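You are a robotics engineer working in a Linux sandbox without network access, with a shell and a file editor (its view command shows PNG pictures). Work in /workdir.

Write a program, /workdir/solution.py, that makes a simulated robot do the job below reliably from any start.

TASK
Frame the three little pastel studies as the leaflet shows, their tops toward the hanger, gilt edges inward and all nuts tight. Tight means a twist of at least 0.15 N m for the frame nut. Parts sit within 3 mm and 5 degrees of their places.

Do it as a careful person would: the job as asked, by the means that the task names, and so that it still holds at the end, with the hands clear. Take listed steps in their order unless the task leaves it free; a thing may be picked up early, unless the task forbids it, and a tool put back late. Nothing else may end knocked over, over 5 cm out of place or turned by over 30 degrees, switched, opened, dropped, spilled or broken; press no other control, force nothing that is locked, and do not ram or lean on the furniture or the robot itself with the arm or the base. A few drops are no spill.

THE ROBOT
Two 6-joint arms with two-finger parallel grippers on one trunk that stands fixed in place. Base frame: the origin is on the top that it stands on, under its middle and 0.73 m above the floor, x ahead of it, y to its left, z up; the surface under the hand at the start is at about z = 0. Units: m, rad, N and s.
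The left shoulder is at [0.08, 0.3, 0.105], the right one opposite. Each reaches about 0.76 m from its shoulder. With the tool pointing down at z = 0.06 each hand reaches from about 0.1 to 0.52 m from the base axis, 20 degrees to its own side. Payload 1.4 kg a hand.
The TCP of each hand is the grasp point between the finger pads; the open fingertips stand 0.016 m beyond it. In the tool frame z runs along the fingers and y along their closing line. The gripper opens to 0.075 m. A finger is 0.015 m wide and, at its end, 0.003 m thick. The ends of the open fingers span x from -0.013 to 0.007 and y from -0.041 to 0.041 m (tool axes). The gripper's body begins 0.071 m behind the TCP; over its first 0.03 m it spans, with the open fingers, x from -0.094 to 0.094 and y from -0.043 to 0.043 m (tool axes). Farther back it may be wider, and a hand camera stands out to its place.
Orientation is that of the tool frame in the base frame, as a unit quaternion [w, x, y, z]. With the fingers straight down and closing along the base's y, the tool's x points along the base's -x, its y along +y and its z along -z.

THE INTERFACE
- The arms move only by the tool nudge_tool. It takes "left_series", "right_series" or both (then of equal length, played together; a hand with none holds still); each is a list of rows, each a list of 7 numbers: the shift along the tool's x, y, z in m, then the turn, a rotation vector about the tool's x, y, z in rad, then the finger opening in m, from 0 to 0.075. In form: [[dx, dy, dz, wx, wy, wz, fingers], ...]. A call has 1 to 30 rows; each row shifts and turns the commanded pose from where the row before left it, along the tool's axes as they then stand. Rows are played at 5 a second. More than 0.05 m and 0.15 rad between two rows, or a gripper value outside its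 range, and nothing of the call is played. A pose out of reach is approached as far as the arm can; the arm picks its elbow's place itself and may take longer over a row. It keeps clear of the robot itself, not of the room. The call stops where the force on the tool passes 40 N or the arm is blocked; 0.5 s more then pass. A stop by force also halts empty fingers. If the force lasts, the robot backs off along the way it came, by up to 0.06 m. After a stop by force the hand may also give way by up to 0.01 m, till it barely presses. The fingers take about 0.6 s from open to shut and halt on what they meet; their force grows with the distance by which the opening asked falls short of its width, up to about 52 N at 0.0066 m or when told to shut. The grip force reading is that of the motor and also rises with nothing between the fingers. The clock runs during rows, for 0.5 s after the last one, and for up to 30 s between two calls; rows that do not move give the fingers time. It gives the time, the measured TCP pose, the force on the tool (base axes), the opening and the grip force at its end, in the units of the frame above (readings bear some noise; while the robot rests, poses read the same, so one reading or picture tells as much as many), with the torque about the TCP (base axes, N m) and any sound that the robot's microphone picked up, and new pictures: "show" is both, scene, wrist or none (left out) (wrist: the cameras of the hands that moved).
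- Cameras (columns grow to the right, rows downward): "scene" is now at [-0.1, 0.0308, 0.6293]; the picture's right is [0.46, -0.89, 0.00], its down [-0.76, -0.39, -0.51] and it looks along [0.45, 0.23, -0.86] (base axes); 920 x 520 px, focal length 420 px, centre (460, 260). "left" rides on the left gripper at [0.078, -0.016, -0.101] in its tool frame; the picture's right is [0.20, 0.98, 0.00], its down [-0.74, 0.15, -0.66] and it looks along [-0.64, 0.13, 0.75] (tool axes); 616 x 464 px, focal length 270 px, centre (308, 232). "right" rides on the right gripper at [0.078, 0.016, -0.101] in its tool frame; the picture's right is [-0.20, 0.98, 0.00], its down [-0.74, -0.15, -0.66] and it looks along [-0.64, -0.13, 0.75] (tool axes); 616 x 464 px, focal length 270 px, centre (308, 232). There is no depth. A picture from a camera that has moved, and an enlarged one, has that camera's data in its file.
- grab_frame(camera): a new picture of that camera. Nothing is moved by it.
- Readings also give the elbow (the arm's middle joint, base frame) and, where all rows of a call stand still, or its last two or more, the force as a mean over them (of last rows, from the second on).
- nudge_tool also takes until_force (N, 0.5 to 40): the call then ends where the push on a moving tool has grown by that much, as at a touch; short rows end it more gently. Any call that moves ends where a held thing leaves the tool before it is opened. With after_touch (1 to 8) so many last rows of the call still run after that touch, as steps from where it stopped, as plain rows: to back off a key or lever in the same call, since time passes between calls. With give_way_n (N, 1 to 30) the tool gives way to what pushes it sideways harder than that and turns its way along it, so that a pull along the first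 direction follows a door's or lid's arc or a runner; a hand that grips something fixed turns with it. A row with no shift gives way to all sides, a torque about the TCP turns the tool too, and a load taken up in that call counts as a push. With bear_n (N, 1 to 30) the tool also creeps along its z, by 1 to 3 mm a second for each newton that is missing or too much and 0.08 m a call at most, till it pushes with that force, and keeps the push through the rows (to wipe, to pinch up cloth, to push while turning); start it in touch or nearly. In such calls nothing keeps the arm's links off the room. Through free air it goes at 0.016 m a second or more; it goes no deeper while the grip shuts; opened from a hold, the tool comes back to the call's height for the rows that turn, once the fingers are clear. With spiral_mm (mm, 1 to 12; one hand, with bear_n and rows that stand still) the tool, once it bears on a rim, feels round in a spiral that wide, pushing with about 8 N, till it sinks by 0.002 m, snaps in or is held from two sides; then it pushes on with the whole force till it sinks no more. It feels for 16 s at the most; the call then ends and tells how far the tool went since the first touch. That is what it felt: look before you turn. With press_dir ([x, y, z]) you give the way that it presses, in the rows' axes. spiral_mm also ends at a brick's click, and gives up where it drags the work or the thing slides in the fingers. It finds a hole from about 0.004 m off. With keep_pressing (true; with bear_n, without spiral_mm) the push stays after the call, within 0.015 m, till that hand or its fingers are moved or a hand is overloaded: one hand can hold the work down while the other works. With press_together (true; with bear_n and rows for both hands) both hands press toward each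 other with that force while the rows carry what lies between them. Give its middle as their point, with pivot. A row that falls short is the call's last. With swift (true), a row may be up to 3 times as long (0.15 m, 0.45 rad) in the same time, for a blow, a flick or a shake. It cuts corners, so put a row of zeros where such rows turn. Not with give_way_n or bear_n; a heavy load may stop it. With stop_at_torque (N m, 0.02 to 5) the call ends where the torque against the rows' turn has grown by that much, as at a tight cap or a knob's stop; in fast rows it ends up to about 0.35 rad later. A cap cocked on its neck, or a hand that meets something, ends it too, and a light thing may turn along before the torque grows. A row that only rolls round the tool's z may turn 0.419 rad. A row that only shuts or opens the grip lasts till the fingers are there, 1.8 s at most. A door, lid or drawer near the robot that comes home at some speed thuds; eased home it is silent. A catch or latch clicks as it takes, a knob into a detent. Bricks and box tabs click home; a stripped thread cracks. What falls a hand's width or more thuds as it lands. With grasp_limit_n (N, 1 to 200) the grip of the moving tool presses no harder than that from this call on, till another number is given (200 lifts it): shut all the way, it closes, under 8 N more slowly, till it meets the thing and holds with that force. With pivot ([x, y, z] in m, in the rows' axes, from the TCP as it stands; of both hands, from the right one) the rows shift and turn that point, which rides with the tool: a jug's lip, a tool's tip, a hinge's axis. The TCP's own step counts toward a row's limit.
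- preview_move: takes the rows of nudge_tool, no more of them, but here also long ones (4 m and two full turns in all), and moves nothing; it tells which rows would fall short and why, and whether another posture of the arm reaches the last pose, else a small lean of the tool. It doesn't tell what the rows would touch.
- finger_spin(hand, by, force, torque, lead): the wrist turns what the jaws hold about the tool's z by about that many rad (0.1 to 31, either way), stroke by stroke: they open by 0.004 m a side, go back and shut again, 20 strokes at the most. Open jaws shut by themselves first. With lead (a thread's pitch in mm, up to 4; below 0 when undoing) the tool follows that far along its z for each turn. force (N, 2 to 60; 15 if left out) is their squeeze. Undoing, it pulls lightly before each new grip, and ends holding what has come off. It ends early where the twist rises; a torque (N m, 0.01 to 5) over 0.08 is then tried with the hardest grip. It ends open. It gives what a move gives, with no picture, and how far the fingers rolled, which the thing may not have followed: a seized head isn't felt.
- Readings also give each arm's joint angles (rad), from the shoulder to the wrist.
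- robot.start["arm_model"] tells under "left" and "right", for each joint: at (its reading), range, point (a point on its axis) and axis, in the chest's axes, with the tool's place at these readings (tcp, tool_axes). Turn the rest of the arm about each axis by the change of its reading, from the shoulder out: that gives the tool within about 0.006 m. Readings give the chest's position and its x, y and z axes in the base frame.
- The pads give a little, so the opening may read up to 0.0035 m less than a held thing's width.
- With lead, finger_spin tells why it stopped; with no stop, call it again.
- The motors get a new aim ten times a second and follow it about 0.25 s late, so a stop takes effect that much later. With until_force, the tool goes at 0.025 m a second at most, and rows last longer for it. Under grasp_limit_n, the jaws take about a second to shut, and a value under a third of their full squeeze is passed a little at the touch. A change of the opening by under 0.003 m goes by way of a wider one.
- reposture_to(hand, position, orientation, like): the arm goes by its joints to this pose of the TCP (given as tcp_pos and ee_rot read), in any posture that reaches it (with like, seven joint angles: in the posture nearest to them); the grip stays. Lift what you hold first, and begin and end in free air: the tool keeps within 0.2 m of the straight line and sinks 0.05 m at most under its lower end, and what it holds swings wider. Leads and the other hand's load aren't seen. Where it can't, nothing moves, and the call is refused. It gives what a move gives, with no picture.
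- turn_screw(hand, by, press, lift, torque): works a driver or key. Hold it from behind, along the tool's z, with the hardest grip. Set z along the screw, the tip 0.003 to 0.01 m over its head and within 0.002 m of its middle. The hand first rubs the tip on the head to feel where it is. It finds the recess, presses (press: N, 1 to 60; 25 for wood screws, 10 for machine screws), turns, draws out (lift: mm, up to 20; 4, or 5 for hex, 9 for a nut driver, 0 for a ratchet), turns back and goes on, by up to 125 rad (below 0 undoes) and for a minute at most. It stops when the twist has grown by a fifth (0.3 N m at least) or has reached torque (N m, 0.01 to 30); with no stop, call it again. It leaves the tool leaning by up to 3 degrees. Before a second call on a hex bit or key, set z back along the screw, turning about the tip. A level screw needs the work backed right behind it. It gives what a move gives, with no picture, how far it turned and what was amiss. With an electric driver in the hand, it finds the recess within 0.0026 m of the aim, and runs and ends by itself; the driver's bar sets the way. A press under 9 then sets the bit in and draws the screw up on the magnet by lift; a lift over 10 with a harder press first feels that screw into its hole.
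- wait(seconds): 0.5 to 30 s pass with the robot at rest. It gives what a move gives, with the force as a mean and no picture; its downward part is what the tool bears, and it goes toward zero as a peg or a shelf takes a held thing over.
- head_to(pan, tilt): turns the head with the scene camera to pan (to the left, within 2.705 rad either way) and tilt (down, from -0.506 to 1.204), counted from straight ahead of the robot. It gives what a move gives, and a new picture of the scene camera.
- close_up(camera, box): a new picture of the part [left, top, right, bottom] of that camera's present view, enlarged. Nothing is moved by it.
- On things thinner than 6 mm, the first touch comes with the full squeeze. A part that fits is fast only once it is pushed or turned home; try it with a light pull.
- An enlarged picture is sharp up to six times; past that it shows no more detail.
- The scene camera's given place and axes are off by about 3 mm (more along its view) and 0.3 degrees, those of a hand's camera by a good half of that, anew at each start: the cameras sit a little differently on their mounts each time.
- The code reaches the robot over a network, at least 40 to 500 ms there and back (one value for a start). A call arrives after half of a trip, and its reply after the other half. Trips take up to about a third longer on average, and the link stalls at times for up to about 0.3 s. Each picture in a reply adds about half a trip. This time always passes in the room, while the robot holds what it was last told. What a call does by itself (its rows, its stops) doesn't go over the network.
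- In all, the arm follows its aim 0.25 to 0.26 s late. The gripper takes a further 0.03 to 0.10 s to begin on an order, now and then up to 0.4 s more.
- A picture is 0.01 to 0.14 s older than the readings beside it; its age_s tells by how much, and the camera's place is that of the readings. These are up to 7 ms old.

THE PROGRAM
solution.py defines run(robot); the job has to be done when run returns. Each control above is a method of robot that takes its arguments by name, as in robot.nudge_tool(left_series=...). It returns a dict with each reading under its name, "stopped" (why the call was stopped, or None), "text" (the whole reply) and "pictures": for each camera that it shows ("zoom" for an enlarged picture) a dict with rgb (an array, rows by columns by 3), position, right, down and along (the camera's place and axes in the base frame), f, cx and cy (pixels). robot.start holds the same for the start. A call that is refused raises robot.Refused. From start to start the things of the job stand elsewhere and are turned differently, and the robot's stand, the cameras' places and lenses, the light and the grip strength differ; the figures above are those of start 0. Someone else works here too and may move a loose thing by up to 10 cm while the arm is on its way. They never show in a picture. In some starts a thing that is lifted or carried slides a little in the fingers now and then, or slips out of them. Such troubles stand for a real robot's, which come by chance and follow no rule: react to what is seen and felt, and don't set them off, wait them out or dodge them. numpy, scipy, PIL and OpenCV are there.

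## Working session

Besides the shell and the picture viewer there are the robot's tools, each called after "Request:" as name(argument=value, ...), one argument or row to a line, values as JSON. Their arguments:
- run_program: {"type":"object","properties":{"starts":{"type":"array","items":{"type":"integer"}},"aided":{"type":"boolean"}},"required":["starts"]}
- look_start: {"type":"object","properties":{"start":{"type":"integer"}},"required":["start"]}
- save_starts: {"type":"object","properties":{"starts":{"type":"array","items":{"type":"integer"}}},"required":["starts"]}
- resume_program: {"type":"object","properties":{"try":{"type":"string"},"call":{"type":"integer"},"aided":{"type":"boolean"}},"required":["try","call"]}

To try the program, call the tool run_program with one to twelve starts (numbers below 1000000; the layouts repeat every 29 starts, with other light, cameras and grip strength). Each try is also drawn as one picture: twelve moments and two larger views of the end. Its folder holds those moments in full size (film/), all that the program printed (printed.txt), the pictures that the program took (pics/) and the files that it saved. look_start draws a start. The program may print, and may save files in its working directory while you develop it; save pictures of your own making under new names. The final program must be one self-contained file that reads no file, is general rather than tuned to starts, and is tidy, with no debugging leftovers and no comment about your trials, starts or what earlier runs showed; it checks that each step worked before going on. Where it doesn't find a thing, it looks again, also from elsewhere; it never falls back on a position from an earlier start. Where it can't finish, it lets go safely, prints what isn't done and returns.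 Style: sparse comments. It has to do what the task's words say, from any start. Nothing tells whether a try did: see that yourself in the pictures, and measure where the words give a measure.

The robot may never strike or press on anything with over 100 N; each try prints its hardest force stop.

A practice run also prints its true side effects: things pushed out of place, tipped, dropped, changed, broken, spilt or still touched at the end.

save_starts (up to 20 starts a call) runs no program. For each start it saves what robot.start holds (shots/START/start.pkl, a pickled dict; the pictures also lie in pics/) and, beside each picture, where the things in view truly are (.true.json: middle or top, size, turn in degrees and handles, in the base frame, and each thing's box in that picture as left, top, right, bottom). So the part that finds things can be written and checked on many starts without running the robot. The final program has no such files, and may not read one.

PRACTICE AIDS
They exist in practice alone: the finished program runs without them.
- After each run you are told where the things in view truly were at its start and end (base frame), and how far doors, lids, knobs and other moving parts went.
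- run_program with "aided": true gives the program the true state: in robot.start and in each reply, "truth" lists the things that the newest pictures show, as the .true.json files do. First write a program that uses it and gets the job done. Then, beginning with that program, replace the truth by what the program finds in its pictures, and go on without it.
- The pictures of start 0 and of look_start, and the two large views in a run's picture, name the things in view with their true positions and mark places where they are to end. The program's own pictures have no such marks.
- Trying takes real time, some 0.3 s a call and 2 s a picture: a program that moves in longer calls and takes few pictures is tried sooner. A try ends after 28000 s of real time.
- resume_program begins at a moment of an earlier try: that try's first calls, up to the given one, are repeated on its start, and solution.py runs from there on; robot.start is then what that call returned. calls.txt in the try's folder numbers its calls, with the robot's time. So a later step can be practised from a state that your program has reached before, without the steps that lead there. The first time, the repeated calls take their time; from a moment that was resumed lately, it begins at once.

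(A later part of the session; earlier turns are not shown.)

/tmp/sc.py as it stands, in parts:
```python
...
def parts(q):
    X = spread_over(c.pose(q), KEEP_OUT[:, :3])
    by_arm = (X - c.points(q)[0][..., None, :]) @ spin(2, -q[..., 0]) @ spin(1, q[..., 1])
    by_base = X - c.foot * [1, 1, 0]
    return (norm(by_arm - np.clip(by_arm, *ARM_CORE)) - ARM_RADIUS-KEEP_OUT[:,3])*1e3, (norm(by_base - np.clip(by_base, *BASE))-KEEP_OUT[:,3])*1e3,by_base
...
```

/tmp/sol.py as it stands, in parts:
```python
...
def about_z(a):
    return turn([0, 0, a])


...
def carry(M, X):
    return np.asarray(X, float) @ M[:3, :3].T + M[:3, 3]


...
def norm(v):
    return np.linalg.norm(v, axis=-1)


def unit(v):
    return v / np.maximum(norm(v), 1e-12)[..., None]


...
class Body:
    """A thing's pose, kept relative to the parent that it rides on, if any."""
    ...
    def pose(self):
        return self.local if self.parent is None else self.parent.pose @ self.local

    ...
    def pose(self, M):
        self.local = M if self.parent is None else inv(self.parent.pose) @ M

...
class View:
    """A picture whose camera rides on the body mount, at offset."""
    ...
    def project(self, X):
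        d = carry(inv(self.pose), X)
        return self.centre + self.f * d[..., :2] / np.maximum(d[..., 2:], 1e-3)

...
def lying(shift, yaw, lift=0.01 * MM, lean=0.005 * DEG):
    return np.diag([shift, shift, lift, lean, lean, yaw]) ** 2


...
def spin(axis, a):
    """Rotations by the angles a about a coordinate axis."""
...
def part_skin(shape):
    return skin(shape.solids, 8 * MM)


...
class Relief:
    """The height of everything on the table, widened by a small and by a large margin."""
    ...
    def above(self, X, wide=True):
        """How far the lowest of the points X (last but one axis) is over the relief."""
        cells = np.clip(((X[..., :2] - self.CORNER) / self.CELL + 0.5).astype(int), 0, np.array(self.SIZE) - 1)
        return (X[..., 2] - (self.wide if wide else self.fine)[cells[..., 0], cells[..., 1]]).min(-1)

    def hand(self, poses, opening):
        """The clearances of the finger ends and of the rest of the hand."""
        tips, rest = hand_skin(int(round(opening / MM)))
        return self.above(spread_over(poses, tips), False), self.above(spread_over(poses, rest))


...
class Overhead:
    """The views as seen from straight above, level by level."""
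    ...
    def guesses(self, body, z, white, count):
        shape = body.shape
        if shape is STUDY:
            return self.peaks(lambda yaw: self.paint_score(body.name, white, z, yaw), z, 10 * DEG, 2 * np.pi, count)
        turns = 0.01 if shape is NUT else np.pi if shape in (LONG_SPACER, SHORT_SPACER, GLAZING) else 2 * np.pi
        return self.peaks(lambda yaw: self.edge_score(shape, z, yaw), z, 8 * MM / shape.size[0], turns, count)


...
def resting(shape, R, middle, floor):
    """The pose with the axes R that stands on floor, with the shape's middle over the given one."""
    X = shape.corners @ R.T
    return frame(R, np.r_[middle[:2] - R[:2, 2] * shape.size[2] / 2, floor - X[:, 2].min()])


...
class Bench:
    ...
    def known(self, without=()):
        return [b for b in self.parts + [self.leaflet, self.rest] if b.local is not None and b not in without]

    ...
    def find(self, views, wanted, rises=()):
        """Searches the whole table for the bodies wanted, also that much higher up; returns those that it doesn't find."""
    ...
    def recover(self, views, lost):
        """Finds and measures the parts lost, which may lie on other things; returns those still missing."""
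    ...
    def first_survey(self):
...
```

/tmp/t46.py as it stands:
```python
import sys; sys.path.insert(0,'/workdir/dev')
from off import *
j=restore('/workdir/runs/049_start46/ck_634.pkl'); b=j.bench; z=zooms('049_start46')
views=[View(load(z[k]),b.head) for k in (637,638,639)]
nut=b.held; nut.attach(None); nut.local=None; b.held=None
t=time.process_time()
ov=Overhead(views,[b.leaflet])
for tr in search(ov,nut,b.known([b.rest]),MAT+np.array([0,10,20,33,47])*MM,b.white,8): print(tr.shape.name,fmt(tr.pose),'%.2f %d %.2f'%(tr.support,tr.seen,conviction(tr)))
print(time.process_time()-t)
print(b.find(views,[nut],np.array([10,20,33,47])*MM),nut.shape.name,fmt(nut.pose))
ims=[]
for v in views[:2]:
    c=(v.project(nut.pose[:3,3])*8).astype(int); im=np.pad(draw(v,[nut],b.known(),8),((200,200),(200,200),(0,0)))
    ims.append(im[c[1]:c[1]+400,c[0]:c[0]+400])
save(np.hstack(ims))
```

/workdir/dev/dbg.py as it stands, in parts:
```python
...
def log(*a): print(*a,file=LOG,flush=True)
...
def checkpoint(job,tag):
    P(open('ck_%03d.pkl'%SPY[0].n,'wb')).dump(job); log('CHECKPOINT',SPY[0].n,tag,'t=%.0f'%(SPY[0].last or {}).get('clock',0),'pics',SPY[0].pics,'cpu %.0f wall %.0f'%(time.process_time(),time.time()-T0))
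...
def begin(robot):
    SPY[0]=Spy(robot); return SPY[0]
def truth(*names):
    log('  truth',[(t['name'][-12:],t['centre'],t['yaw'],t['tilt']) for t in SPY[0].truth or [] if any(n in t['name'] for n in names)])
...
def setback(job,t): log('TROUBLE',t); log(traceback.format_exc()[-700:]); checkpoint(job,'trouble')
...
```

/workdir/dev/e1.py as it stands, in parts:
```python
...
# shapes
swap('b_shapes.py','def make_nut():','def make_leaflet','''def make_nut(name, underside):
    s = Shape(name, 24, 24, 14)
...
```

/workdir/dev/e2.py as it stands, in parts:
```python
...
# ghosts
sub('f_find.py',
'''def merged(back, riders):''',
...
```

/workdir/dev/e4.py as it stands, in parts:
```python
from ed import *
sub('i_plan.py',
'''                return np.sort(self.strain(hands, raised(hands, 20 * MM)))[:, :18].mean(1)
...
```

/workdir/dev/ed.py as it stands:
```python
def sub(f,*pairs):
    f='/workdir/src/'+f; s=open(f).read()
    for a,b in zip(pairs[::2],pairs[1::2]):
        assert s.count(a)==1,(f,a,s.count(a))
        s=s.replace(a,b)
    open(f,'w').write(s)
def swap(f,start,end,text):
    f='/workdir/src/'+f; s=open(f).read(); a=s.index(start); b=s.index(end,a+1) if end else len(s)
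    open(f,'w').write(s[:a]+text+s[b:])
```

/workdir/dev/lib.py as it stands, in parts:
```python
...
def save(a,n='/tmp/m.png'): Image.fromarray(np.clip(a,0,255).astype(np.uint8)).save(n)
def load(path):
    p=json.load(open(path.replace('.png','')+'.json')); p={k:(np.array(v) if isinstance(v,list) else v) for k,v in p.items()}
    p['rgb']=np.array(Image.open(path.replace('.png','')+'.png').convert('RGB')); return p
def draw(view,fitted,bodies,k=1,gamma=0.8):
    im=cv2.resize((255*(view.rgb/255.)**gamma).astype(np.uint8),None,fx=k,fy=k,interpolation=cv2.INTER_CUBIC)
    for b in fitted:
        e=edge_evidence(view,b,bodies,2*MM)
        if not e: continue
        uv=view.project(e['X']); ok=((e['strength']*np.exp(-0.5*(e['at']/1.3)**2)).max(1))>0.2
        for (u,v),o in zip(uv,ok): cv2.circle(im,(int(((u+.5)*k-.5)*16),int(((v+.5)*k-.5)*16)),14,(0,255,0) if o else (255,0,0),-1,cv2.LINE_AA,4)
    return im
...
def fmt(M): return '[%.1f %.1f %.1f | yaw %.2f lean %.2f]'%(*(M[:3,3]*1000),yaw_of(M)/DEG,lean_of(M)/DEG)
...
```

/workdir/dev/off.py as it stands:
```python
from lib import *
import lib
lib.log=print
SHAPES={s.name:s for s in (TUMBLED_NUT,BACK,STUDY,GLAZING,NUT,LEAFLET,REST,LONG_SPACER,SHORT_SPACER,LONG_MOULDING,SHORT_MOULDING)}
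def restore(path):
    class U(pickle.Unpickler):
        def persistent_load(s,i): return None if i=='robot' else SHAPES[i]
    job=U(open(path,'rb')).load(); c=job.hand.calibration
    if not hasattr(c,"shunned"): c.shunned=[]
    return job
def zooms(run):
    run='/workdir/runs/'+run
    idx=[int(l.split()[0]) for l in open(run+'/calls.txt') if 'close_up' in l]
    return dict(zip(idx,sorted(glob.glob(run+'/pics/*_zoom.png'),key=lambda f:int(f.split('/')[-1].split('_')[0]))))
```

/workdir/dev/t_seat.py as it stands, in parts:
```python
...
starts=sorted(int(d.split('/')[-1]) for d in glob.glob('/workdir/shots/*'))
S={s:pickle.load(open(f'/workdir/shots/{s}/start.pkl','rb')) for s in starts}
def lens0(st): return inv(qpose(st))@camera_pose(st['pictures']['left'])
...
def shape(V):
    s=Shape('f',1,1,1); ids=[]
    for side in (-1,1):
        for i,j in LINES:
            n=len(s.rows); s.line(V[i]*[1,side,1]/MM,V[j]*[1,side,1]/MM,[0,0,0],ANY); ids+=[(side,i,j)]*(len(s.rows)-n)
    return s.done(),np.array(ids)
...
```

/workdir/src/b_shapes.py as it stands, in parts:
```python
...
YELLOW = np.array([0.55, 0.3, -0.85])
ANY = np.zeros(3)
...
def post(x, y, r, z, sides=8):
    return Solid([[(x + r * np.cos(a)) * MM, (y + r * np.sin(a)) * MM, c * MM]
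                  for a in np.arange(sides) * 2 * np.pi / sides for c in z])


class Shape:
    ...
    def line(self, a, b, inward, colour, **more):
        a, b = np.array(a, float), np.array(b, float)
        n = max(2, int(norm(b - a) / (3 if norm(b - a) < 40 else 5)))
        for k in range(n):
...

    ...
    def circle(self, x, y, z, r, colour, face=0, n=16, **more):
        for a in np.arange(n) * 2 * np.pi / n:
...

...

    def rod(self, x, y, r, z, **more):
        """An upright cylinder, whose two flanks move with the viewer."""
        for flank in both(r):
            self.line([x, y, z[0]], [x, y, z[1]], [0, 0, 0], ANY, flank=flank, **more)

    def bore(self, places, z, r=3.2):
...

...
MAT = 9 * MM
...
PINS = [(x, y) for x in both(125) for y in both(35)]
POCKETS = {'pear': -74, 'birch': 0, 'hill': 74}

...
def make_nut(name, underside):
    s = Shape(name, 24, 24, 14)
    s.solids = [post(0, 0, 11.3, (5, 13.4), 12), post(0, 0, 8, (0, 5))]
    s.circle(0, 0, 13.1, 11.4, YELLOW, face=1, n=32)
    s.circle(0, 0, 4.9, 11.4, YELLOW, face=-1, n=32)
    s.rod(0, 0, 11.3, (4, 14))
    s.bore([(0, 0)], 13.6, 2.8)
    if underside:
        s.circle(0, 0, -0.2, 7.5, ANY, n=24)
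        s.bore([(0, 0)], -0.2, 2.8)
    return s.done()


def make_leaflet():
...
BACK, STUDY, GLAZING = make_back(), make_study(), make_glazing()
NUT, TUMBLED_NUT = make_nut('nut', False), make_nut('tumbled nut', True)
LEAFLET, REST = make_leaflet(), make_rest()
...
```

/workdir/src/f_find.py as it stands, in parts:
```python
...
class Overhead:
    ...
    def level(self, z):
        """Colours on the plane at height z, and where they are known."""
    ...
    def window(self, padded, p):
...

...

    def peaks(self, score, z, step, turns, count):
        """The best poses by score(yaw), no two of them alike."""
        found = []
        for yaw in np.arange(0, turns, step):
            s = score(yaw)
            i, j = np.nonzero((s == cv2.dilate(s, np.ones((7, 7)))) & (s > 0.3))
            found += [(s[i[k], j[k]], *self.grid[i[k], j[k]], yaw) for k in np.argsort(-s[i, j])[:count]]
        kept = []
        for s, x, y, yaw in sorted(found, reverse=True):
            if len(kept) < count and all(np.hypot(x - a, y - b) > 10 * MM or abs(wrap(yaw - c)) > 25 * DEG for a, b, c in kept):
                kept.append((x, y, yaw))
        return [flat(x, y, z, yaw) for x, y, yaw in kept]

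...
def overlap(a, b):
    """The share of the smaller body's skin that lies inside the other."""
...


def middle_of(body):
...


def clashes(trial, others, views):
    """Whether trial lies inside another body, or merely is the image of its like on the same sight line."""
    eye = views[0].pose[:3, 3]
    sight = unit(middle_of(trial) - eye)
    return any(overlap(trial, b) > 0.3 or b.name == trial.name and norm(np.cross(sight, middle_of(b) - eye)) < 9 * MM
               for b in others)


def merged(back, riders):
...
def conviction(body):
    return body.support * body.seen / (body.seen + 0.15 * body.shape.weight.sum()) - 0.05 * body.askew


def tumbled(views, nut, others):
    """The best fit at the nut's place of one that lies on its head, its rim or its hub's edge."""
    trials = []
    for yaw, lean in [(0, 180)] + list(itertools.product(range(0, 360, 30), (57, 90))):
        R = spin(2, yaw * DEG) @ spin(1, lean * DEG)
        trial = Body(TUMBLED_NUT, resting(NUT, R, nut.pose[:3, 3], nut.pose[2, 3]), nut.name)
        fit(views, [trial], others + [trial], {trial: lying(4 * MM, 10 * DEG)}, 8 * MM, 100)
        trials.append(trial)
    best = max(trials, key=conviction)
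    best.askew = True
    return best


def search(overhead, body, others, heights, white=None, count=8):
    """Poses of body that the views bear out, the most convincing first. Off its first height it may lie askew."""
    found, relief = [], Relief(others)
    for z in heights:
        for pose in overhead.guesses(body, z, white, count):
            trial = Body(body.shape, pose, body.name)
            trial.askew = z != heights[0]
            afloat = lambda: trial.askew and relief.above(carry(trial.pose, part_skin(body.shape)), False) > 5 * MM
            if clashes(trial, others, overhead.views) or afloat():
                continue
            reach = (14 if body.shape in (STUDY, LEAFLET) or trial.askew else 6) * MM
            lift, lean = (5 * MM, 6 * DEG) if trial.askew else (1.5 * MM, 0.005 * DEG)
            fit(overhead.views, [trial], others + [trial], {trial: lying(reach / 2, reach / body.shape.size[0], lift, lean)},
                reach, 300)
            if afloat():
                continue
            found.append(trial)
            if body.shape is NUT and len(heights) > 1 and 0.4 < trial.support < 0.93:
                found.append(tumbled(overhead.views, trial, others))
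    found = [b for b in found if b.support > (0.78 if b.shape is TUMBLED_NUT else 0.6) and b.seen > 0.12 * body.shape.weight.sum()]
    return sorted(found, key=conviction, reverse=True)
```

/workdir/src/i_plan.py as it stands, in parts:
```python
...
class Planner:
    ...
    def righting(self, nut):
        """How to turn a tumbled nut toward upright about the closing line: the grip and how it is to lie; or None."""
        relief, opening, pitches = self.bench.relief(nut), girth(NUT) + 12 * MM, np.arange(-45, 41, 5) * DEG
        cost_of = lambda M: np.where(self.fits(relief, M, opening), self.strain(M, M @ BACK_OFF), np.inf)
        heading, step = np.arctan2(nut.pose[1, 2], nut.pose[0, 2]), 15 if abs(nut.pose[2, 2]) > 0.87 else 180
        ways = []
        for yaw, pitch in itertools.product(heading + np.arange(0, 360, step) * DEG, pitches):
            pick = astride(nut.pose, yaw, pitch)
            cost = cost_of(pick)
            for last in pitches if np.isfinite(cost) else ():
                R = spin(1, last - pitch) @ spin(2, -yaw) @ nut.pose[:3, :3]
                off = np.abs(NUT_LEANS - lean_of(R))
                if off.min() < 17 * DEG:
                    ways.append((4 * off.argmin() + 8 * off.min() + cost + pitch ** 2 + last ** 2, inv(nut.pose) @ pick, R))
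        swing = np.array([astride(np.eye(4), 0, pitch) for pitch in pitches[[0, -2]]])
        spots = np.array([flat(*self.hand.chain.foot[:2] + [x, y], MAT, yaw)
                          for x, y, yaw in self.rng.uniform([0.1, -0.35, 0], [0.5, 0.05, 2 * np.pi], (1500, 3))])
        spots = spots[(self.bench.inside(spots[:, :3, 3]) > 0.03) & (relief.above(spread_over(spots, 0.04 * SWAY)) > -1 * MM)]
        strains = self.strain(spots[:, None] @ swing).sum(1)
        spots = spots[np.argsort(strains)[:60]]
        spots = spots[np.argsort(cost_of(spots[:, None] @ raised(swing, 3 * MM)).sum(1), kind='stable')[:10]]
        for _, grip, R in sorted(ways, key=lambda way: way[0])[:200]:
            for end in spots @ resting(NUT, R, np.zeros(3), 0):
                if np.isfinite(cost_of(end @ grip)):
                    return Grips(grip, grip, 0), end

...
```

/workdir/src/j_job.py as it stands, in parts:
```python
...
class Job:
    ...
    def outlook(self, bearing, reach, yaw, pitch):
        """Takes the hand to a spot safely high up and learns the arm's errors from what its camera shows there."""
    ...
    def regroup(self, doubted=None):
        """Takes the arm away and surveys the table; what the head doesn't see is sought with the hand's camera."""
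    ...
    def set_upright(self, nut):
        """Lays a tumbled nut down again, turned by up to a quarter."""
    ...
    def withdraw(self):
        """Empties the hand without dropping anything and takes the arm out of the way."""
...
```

View /workdir/runs/050_start3/film.png

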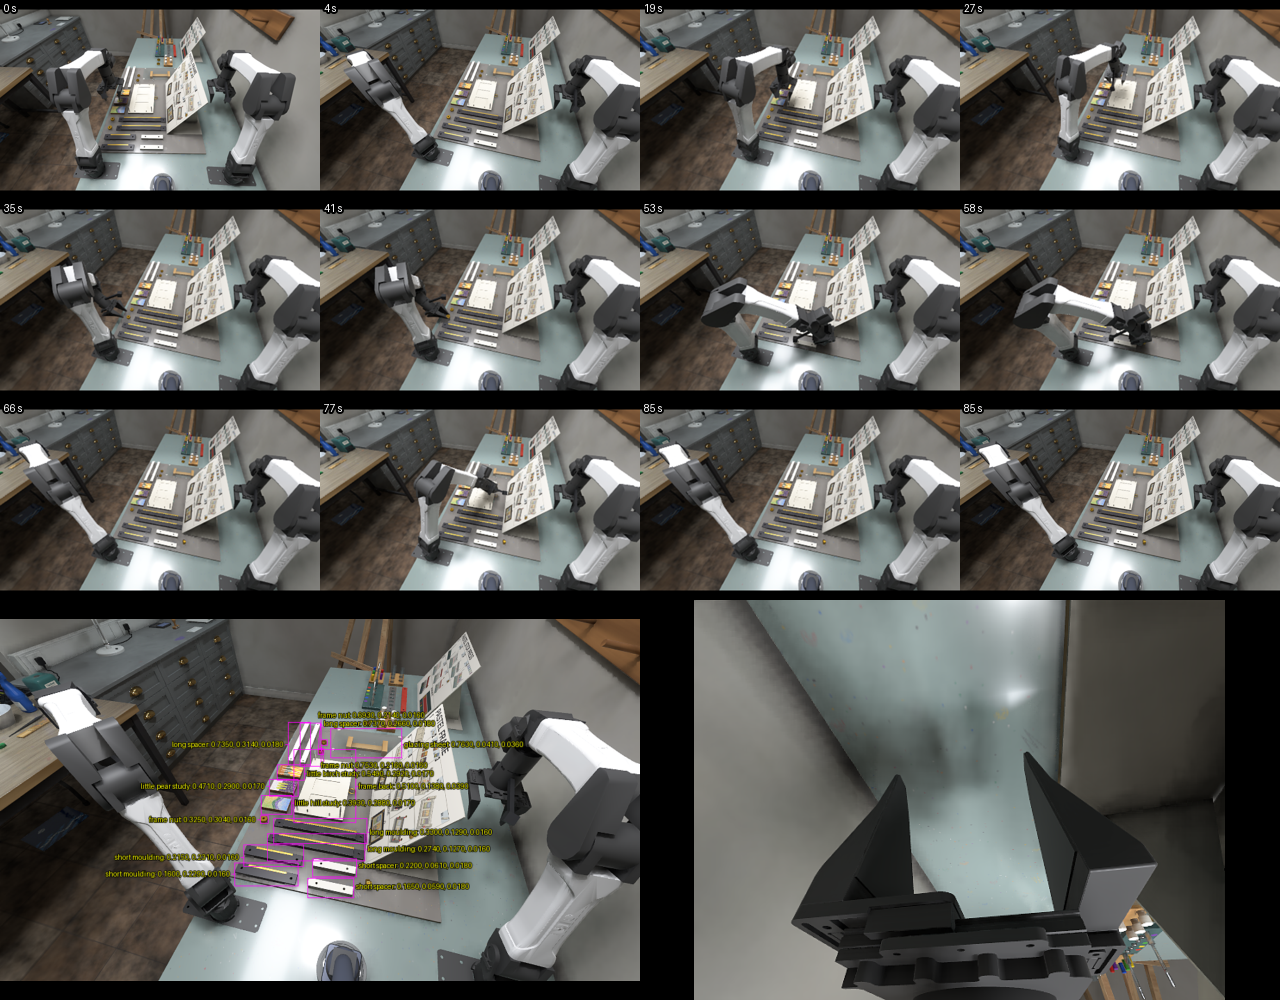

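```bash
cd /workdir; cat > /tmp/t3.py <<'EOF'
import sys; sys.path.insert(0,'/workdir/dev')
from off import *
j=restore('/workdir/runs/050_start3/ck_039.pkl'); b=j.bench; z=zooms('050_start3'); print(z.keys())
views=[View(load(z[k]),b.head) for k in (37,38,39)]
nut=j.subject; nut.local=None; nut.shape=NUT
ov=Overhead(views,[b.leaflet])
for zz in MAT+np.array([0,10])*MM:
    print([ '%.0f,%.0f'%tuple(M[:2,3]*1000) for M in ov.guesses(nut,zz,b.white,14)])
v=views[0]; c=(v.project(np.array([0.199,-0.045,0.02]))*6).astype(int); im=np.pad(draw(v,[],b.known(),6),((300,300),(300,300),(0,0)))
save(im[c[1]:c[1]+600,c[0]:c[0]+600])
EOF
python3 /tmp/t3.py
```

```text
dict_keys([3, 4, 5, 16, 22, 37, 38, 39, 42])
['326,300', '694,212', '754,214', '480,286', '510,58', '468,286', '540,320', '466,298', '570,326', '540,280', '568,260', '572,284']
['320,296', '740,212', '682,210', '500,58', '472,282', '468,294', '530,314', '460,286', '552,316', '530,276', '562,280', '558,256', '194,-34']
```

View /tmp/m.png

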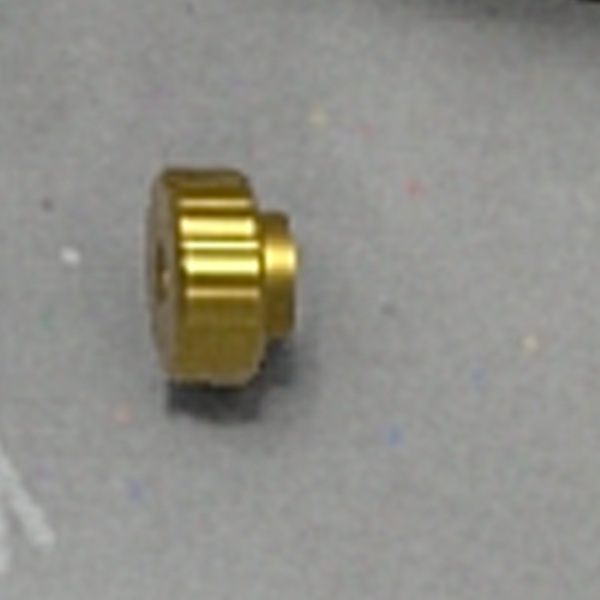

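```bash
cd /workdir/dev; cat > e5.py <<'EOF'
from ed import *
sub('b_shapes.py',
'''post(0, 0, 11.3, (5, 13.4), 12), post(0, 0, 8, (0, 5))]''','''post(0, 0, 11.3, (5, 13.4), 12), post(0, 0, 7.3, (0, 5))]''',
'''        s.circle(0, 0, -0.2, 7.5, ANY, n=24)''','''        s.circle(0, 0, -0.2, 7, ANY, n=24)''',
'''POCKETS = {''','''HANGER = np.array([0, -90, 4]) * MM
POCKETS = {''')
sub('f_find.py',
'''    def peaks(self''','''    def brass_score(self, z):
        """How much a spot of a nut's size is yellower than most of what lies around it."""
        rgb, known = self.level(round(z + 10 * MM, 3))
        tone = np.pad(cv2.GaussianBlur(rgb @ np.float32(YELLOW), (0, 0), 1.5), self.PAD, 'edge')
        around = [self.window(tone, about_z(a) @ [21 * MM, 0, 0]) for a in np.arange(12) * 30 * DEG]
        rise = np.maximum(self.window(tone, np.zeros(2)) - np.percentile(around, 75, axis=0), 0) * known
        return rise / (rise + 25)

    def peaks(self''',
'''def clashes(trial, others, views):
    """Whether trial lies inside another body, or merely is the image of its like on the same sight line."""
    eye = views[0].pose[:3, 3]
    sight = unit(middle_of(trial) - eye)
    return any(overlap(trial, b) > 0.3 or b.name == trial.name and norm(np.cross(sight, middle_of(b) - eye)) < 9 * MM
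               for b in others)
''','''def clashes(trial, others, views):
    """Whether trial lies inside another body, or merely is the image of its like on the same sight line."""
    eye = views[0].pose[:3, 3]
    likes = [middle_of(b) for b in others if b.name == trial.name]
    likes += [carry(b.pose, HANGER) for b in others if b.shape is BACK and trial.name == NUT.name]
    return (any(norm(np.cross(unit(middle_of(trial) - eye), X - eye)) < 9 * MM for X in likes)
            or any(overlap(trial, b) > 0.3 for b in others))
''')
swap('f_find.py','def search(overhead',None,'''def search(overhead, body, others, heights, white=None, count=8):
    """Poses of body that the views bear out, the most convincing first. Off its first height it may lie askew."""
    found, relief, views = [], Relief(others), overhead.views

    def plausible(trial):
        afloat = trial.askew and relief.above(carry(trial.pose, part_skin(body.shape)), False) > 5 * MM
        return not afloat and not clashes(trial, others, views)

    def trials(poses, askew, most):
        bodies = [Body(body.shape, pose, body.name) for pose in poses]
        for b in bodies:
            b.askew = askew
        return itertools.islice(filter(plausible, bodies), most)

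    for z in heights:
        for trial in trials(overhead.guesses(body, z, white, 2 * count), z != heights[0], count):
            reach = (14 if body.shape in (STUDY, LEAFLET) or trial.askew else 6) * MM
            lift, lean = (5 * MM, 6 * DEG) if trial.askew else (1.5 * MM, 0.005 * DEG)
            fit(views, [trial], others + [trial], {trial: lying(reach / 2, reach / body.shape.size[0], lift, lean)}, reach, 300)
            found.append(trial)
        if body.shape is NUT and len(heights) > 1:
            spots = overhead.peaks(lambda yaw: overhead.brass_score(z), z, 1, 1, 3 * count)
            found += [tumbled(views, trial, others) for trial in trials(spots, z != heights[0], count // 2)]
    found = [b for b in found if b.support > (0.78 if b.shape is TUMBLED_NUT else 0.6)
             and b.seen > 0.12 * body.shape.weight.sum() and (b.shape is TUMBLED_NUT or plausible(b))]
    return sorted(found, key=conviction, reverse=True)
''')
sub('i_plan.py','self.rng.uniform([0.1, -0.35, 0], [0.5, 0.05, 2 * np.pi], (1500, 3))','self.rng.uniform([0.12, -0.24, 0], [0.5, 0.05, 2 * np.pi], (1500, 3))')
EOF
python3 e5.py; cat >> /tmp/t3.py <<'EOF'
t=time.process_time()
for tr in search(ov,nut,b.known([b.rest]),MAT+np.array([0,10,20,33,47])*MM,b.white,8): print(tr.shape.name,fmt(tr.pose),'%.2f %d %.2f'%(tr.support,tr.seen,conviction(tr)))
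print(time.process_time()-t)
print(b.find(views,[nut],RISES),nut.shape.name,fmt(nut.pose))
c=(v.project(np.array([0.199,-0.045,0.02]))*6).astype(int); im=np.pad(draw(v,[nut],b.known(),6),((300,300),(300,300),(0,0)))
save(im[c[1]:c[1]+600,c[0]:c[0]+600],'/tmp/m2.png')
EOF
python3 /tmp/t3.py; python3 /tmp/t46.py
```

```text
dict_keys([3, 4, 5, 16, 22, 37, 38, 39, 42])
['326,300', '694,212', '754,214', '480,286', '510,58', '468,286', '540,320', '466,298', '570,326', '540,280', '568,260', '572,284']
['320,296', '740,212', '682,210', '500,58', '472,282', '468,294', '530,314', '460,286', '552,316', '530,276', '562,280', '558,256', '194,-34']
nut [548.8 277.6 28.4 | yaw -4.67 lean 7.35] 0.61 54 0.43
11.908125225000001
[] nut [548.8 277.6 28.4 | yaw -4.67 lean 7.35]
tumbled nut [318.4 353.3 22.4 | yaw 101.16 lean 180.00] 0.94 71 0.66
nut [315.9 351.2 8.6 | yaw -0.74 lean 0.00] 0.77 52 0.59
nut [340.1 209.8 41.6 | yaw 3.04 lean 7.70] 0.64 53 0.45
nut [395.7 174.8 43.0 | yaw -2.94 lean 4.51] 0.63 37 0.40
tumbled nut [317.1 100.2 25.8 | yaw 36.51 lean 57.00] 0.83 19 0.32
13.855942041
[] tumbled nut [318.4 353.3 22.4 | yaw 101.16 lean 180.00]
```

View /tmp/m2.png

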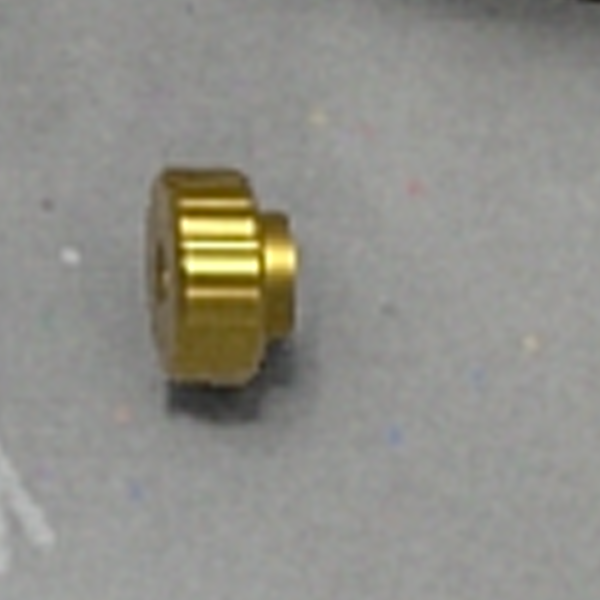

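```bash
cd /workdir; head -7 /tmp/t3.py > /tmp/t4.py; cat >> /tmp/t4.py <<'EOF'
    pass
s=ov.brass_score(MAT)
for M in ov.peaks(lambda y:s,MAT,1,1,24):
    i,j=np.rint((M[:2,3]-[TABLE[0][0],TABLE[1][0]])/0.002).astype(int); print((M[:2,3]*1000).round(),'%.2f'%s[i,j],clashes(Body(NUT,M),b.known([b.rest]),views),end=' ; ')
v=views[0]
ims=[]
for yaw,lean in ((90,90),(90,57),(60,90),(120,90)):
    R=spin(2,yaw*DEG)@spin(1,lean*DEG); tr=Body(TUMBLED_NUT,resting(NUT,R,np.array([.199,-.04,0]),MAT),'nut')
    fit(views,[tr],[tr],{tr:lying(4*MM,10*DEG)},8*MM,100); print(fmt(tr.pose),tr.support,tr.seen)
    c=(v.project(np.array([0.199,-0.045,0.02]))*6).astype(int); im=np.pad(draw(v,[tr],[tr],6),((200,200),(200,200),(0,0)))
    ims.append(im[c[1]:c[1]+400,c[0]-60:c[0]+340])
save(np.hstack(ims[:3]))
EOF
python3 /tmp/t4.py
```

```text
dict_keys([3, 4, 5, 16, 22, 37, 38, 39, 42])
[204. -36.] 0.75 False ; [328. 298.] 0.75 True ; [750. 214.] 0.74 True ; [230. 274.] 0.73 True ; [232. 244.] 0.73 True ; [690. 212.] 0.72 True ; [232. 228.] 0.72 True ; [174. 274.] 0.72 True ; [288. 226.] 0.72 True ; [290. 184.] 0.72 True ; [290. 168.] 0.72 True ; [292. 124.] 0.72 True ; [294.  30.] 0.71 True ; [294.  48.] 0.71 True ; [294.  58.] 0.71 True ; [234. 188.] 0.71 True ; [478. 296.] 0.71 True ; [814. -28.] 0.69 False ; [812. 116.] 0.69 False ; [346. 190.] 0.69 True ; [344. 228.] 0.69 True ; [346. 202.] 0.69 True ; [578. 290.] 0.69 True ; [348. 130.] 0.68 True ; [195.2 -44.2 20.3 | yaw 94.00 lean 90.00] 0.7178565004923491 28.20869590075898
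[196.2 -40.7 15.8 | yaw 87.13 lean 57.00] 0.618133542290512 29.921949726751187
[191.8 -41.6 20.3 | yaw 62.67 lean 90.00] 0.6033536489162244 25.714392781630767
[202.1 -42.2 20.3 | yaw 106.24 lean 90.00] 0.7763101335060002 26.913309415793602
```

View /tmp/m.png

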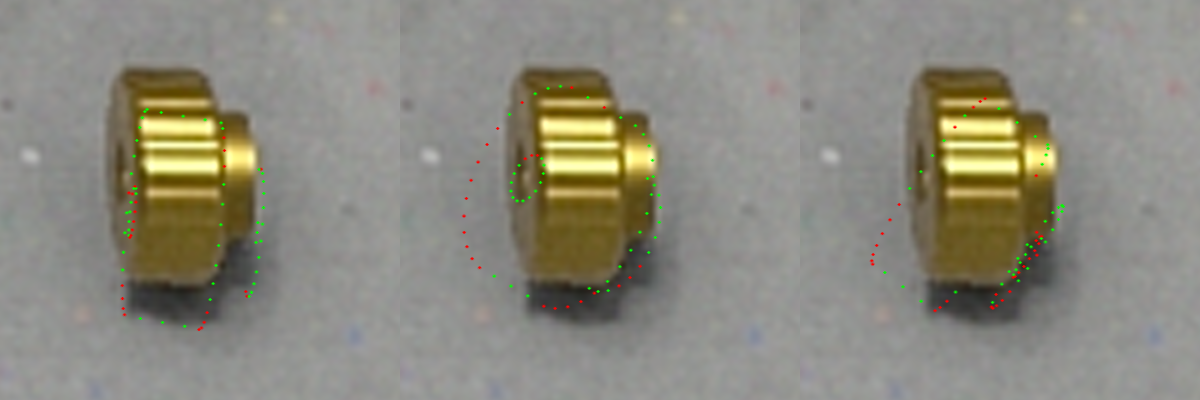

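```bash
cd /workdir/dev; cat > e6.py <<'EOF'
from ed import *
sub('b_shapes.py',
'def rod(self, x, y, r, z, **more):','def rod(self, x, y, r, z, colour=ANY, **more):',
'[0, 0, 0], ANY, flank=flank, **more)','[0, 0, 0], colour, flank=flank, **more)',
'''    s.rod(0, 0, 11.3, (4, 14))
    s.bore([(0, 0)], 13.6, 2.8)
    if underside:
''','''    s.bore([(0, 0)], 13.6, 2.8)
    if not underside:
        s.rod(0, 0, 11.3, (4, 14))
    else:
        s.rod(0, 0, 11.6, (4, 14), YELLOW, weight=4.0)
        s.rod(0, 0, 7.1, (-1, 5), YELLOW, weight=2.0)
''','post(0, 0, 7.3, (0, 5))','post(0, 0, 7, (0, 5))')
sub('f_find.py',
'''b.support > (0.78 if b.shape is TUMBLED_NUT else 0.6)''','''b.support > (0.76 if b.askew and body.shape is NUT else 0.6)''',
'lying(4 * MM, 10 * DEG)}, 8 * MM, 100)','lying(3 * MM, 10 * DEG)}, 7 * MM, 150)')
EOF
python3 e6.py; cd ..; python3 /tmp/t3.py; python3 /tmp/t46.py
```

```text
dict_keys([3, 4, 5, 16, 22, 37, 38, 39, 42])
['326,300', '694,212', '754,214', '480,286', '510,58', '468,286', '540,320', '466,298', '570,326', '540,280', '568,260', '572,284']
['320,296', '740,212', '682,210', '500,58', '472,282', '468,294', '530,314', '460,286', '552,316', '530,276', '562,280', '558,256', '194,-34']
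tumbled nut [201.8 -42.3 20.3 | yaw 105.75 lean 90.00] 0.89 47 0.51
12.253937587
[] tumbled nut [201.8 -42.3 20.3 | yaw 105.75 lean 90.00]
tumbled nut [318.4 353.3 22.4 | yaw 97.00 lean 180.00] 0.90 96 0.65
nut [315.9 351.2 8.6 | yaw -0.74 lean 0.00] 0.77 52 0.59
tumbled nut [317.1 100.3 25.8 | yaw 36.23 lean 57.00] 0.84 18 0.29
13.765689088
[] tumbled nut [318.4 353.3 22.4 | yaw 97.00 lean 180.00]
```

View /tmp/m2.png

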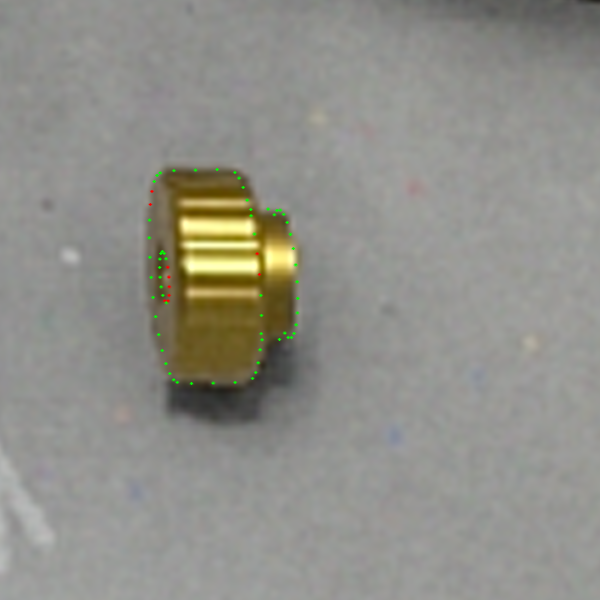

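```bash
cd /workdir/dev; head -1 ../runs/050_start3/log.txt; cat > e7.py <<'EOF'
from ed import *
sub('f_find.py',
'''    return body.support * body.seen / (body.seen + 0.15 * body.shape.weight.sum()) - 0.05 * body.askew''',
'''    whole = (NUT if body.shape is TUMBLED_NUT else body.shape).weight.sum()
    return body.support * body.seen / (body.seen + 0.15 * whole) - 0.05 * body.askew''',
'and b.seen > 0.12 * body.shape.weight.sum() and','and b.seen > 0.12 * b.shape.weight.sum() and')
EOF
python3 e7.py; cd ..; python3 /tmp/t46.py; cat > /tmp/t5.py <<'EOF'
import sys; sys.path.insert(0,'/workdir/dev')
from off import *
j=restore('/workdir/runs/050_start3/ck_039.pkl'); b=j.bench; z=zooms('050_start3')
views=[View(load(z[k]),b.head) for k in (37,38,39)]
nuts=[p for p in b.parts if p.name=='nut']
print(b.find(views,nuts,RISES),[(n.shape.name,fmt(n.pose),n.askew) for n in nuts])
for s in (2,11,19):
    class R: start=pickle.load(open(f'/workdir/shots/{s}/start.pkl','rb'))
b.parts[0].parent=None
for p in b.parts: p.local=None
b.area=None; t=time.time(); print(b.find(views,b.parts),time.time()-t)
for p in b.parts:
    if p.local is not None: print(p.name,fmt(p.pose))
EOF
python3 /tmp/t5.py
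```

```text
cwd /workdir/runs/050_start3
tumbled nut [318.4 353.3 22.4 | yaw 97.00 lean 180.00] 0.90 96 0.73
nut [315.9 351.2 8.6 | yaw -0.74 lean 0.00] 0.77 52 0.59
14.260686001
[] tumbled nut [318.4 353.3 22.4 | yaw 97.00 lean 180.00]
[] [('nut', '[327.8 302.1 9.6 | yaw -0.14 lean 0.00]', np.False_), ('nut', '[695.2 213.1 9.3 | yaw 0.03 lean 0.00]', np.False_), ('nut', '[755.0 214.8 9.3 | yaw 0.11 lean 0.00]', np.False_), ('tumbled nut', '[201.8 -42.3 20.3 | yaw 105.75 lean 90.00]', True)]
[<lib.Body object at 0x7ffb80c2ad00>] 9.64737844467163
back [511.7 147.5 10.2 | yaw 1.71 lean 0.00]
long spacer [740.0 264.9 8.3 | yaw -178.31 lean 0.00]
long spacer [738.7 313.0 8.0 | yaw -178.32 lean 0.00]
long moulding [334.5 127.4 7.9 | yaw -88.20 lean 0.00]
long moulding [278.3 125.8 8.0 | yaw -88.22 lean 0.00]
short moulding [218.6 229.1 8.4 | yaw -88.16 lean 0.00]
short moulding [163.3 227.2 9.0 | yaw -88.25 lean 0.00]
short spacer [169.0 57.3 8.2 | yaw 91.77 lean 0.00]
short spacer [224.0 59.0 8.4 | yaw 91.78 lean 0.00]
hill [396.1 286.5 8.8 | yaw 1.82 lean 0.00]
birch [552.1 291.3 8.6 | yaw 1.77 lean 0.00]
pear [474.1 288.6 8.8 | yaw 2.04 lean 0.00]
glazing [766.2 40.3 34.8 | yaw 91.76 lean 0.00]
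nut [327.8 302.1 9.6 | yaw -0.14 lean 0.00]
nut [695.2 213.1 9.3 | yaw 0.03 lean 0.00]
nut [755.0 214.8 9.3 | yaw 0.11 lean 0.00]
```

```bash
sort -k3 -n -r /tmp/mon.txt | head -3; tail -1 /tmp/mon.txt; cat > /workdir/solution.py <<'EOF'
import sys, os; sys.path.insert(0,'/workdir/dev')
from dbg import *
import lib
def run(robot):
    robot=begin(robot)
    if not os.getcwd().endswith(('start3','start7')): return lib.run(robot)
    job=Job(robot); b=job.bench
    b.first_survey()
    for o in OUTLOOKS[:4]: job.outlook(*o)
    checkpoint(job,'warm')
    nut=min((p for p in b.parts if p.shape is NUT),key=lambda p:norm(p.pose[:3,3]-job.hand.chain.foot))
    fails=0; k=0
    while k<7 and fails<6:
        try:
            if nut.local is None: job.regroup()
            if k<2: nut.shape=TUMBLED_NUT
            elif nut.shape is NUT: break
            lib.NUT_LEANS=np.array([[90,999],[180,999]][k] if k<2 else [0,57,90,180])*DEG
            job.set_upright(nut); truth('nut'); log('NOW',nut.shape.name,fmt(nut.pose)); checkpoint(job,'flipped'); k+=1
        except Trouble as t:
            setback(job,t); fails+=1
            with contextlib.suppress(Trouble): job.regroup(nut)
    with contextlib.suppress(Trouble):
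        for o in OUTLOOKS[::-1]:
            m=b.recover([job.outlook(*o)],[nut]); log('TOUR',o,'missing' if m else (nut.shape.name,fmt(nut.pose)))
    job.withdraw()
EOF
cp -r /workdir/src /workdir/src_051
```

```text
00:01:11 used 741 avail 3242 load 0.66 n 5 maxrss 197
23:52:10 used 683 avail 3301 load 1.14 n 3 maxrss 225
00:02:41 used 643 avail 3341 load 0.19 n 5 maxrss 198
00:07:12 used 376 avail 3608 load 1.28 n 1 maxrss 19
```

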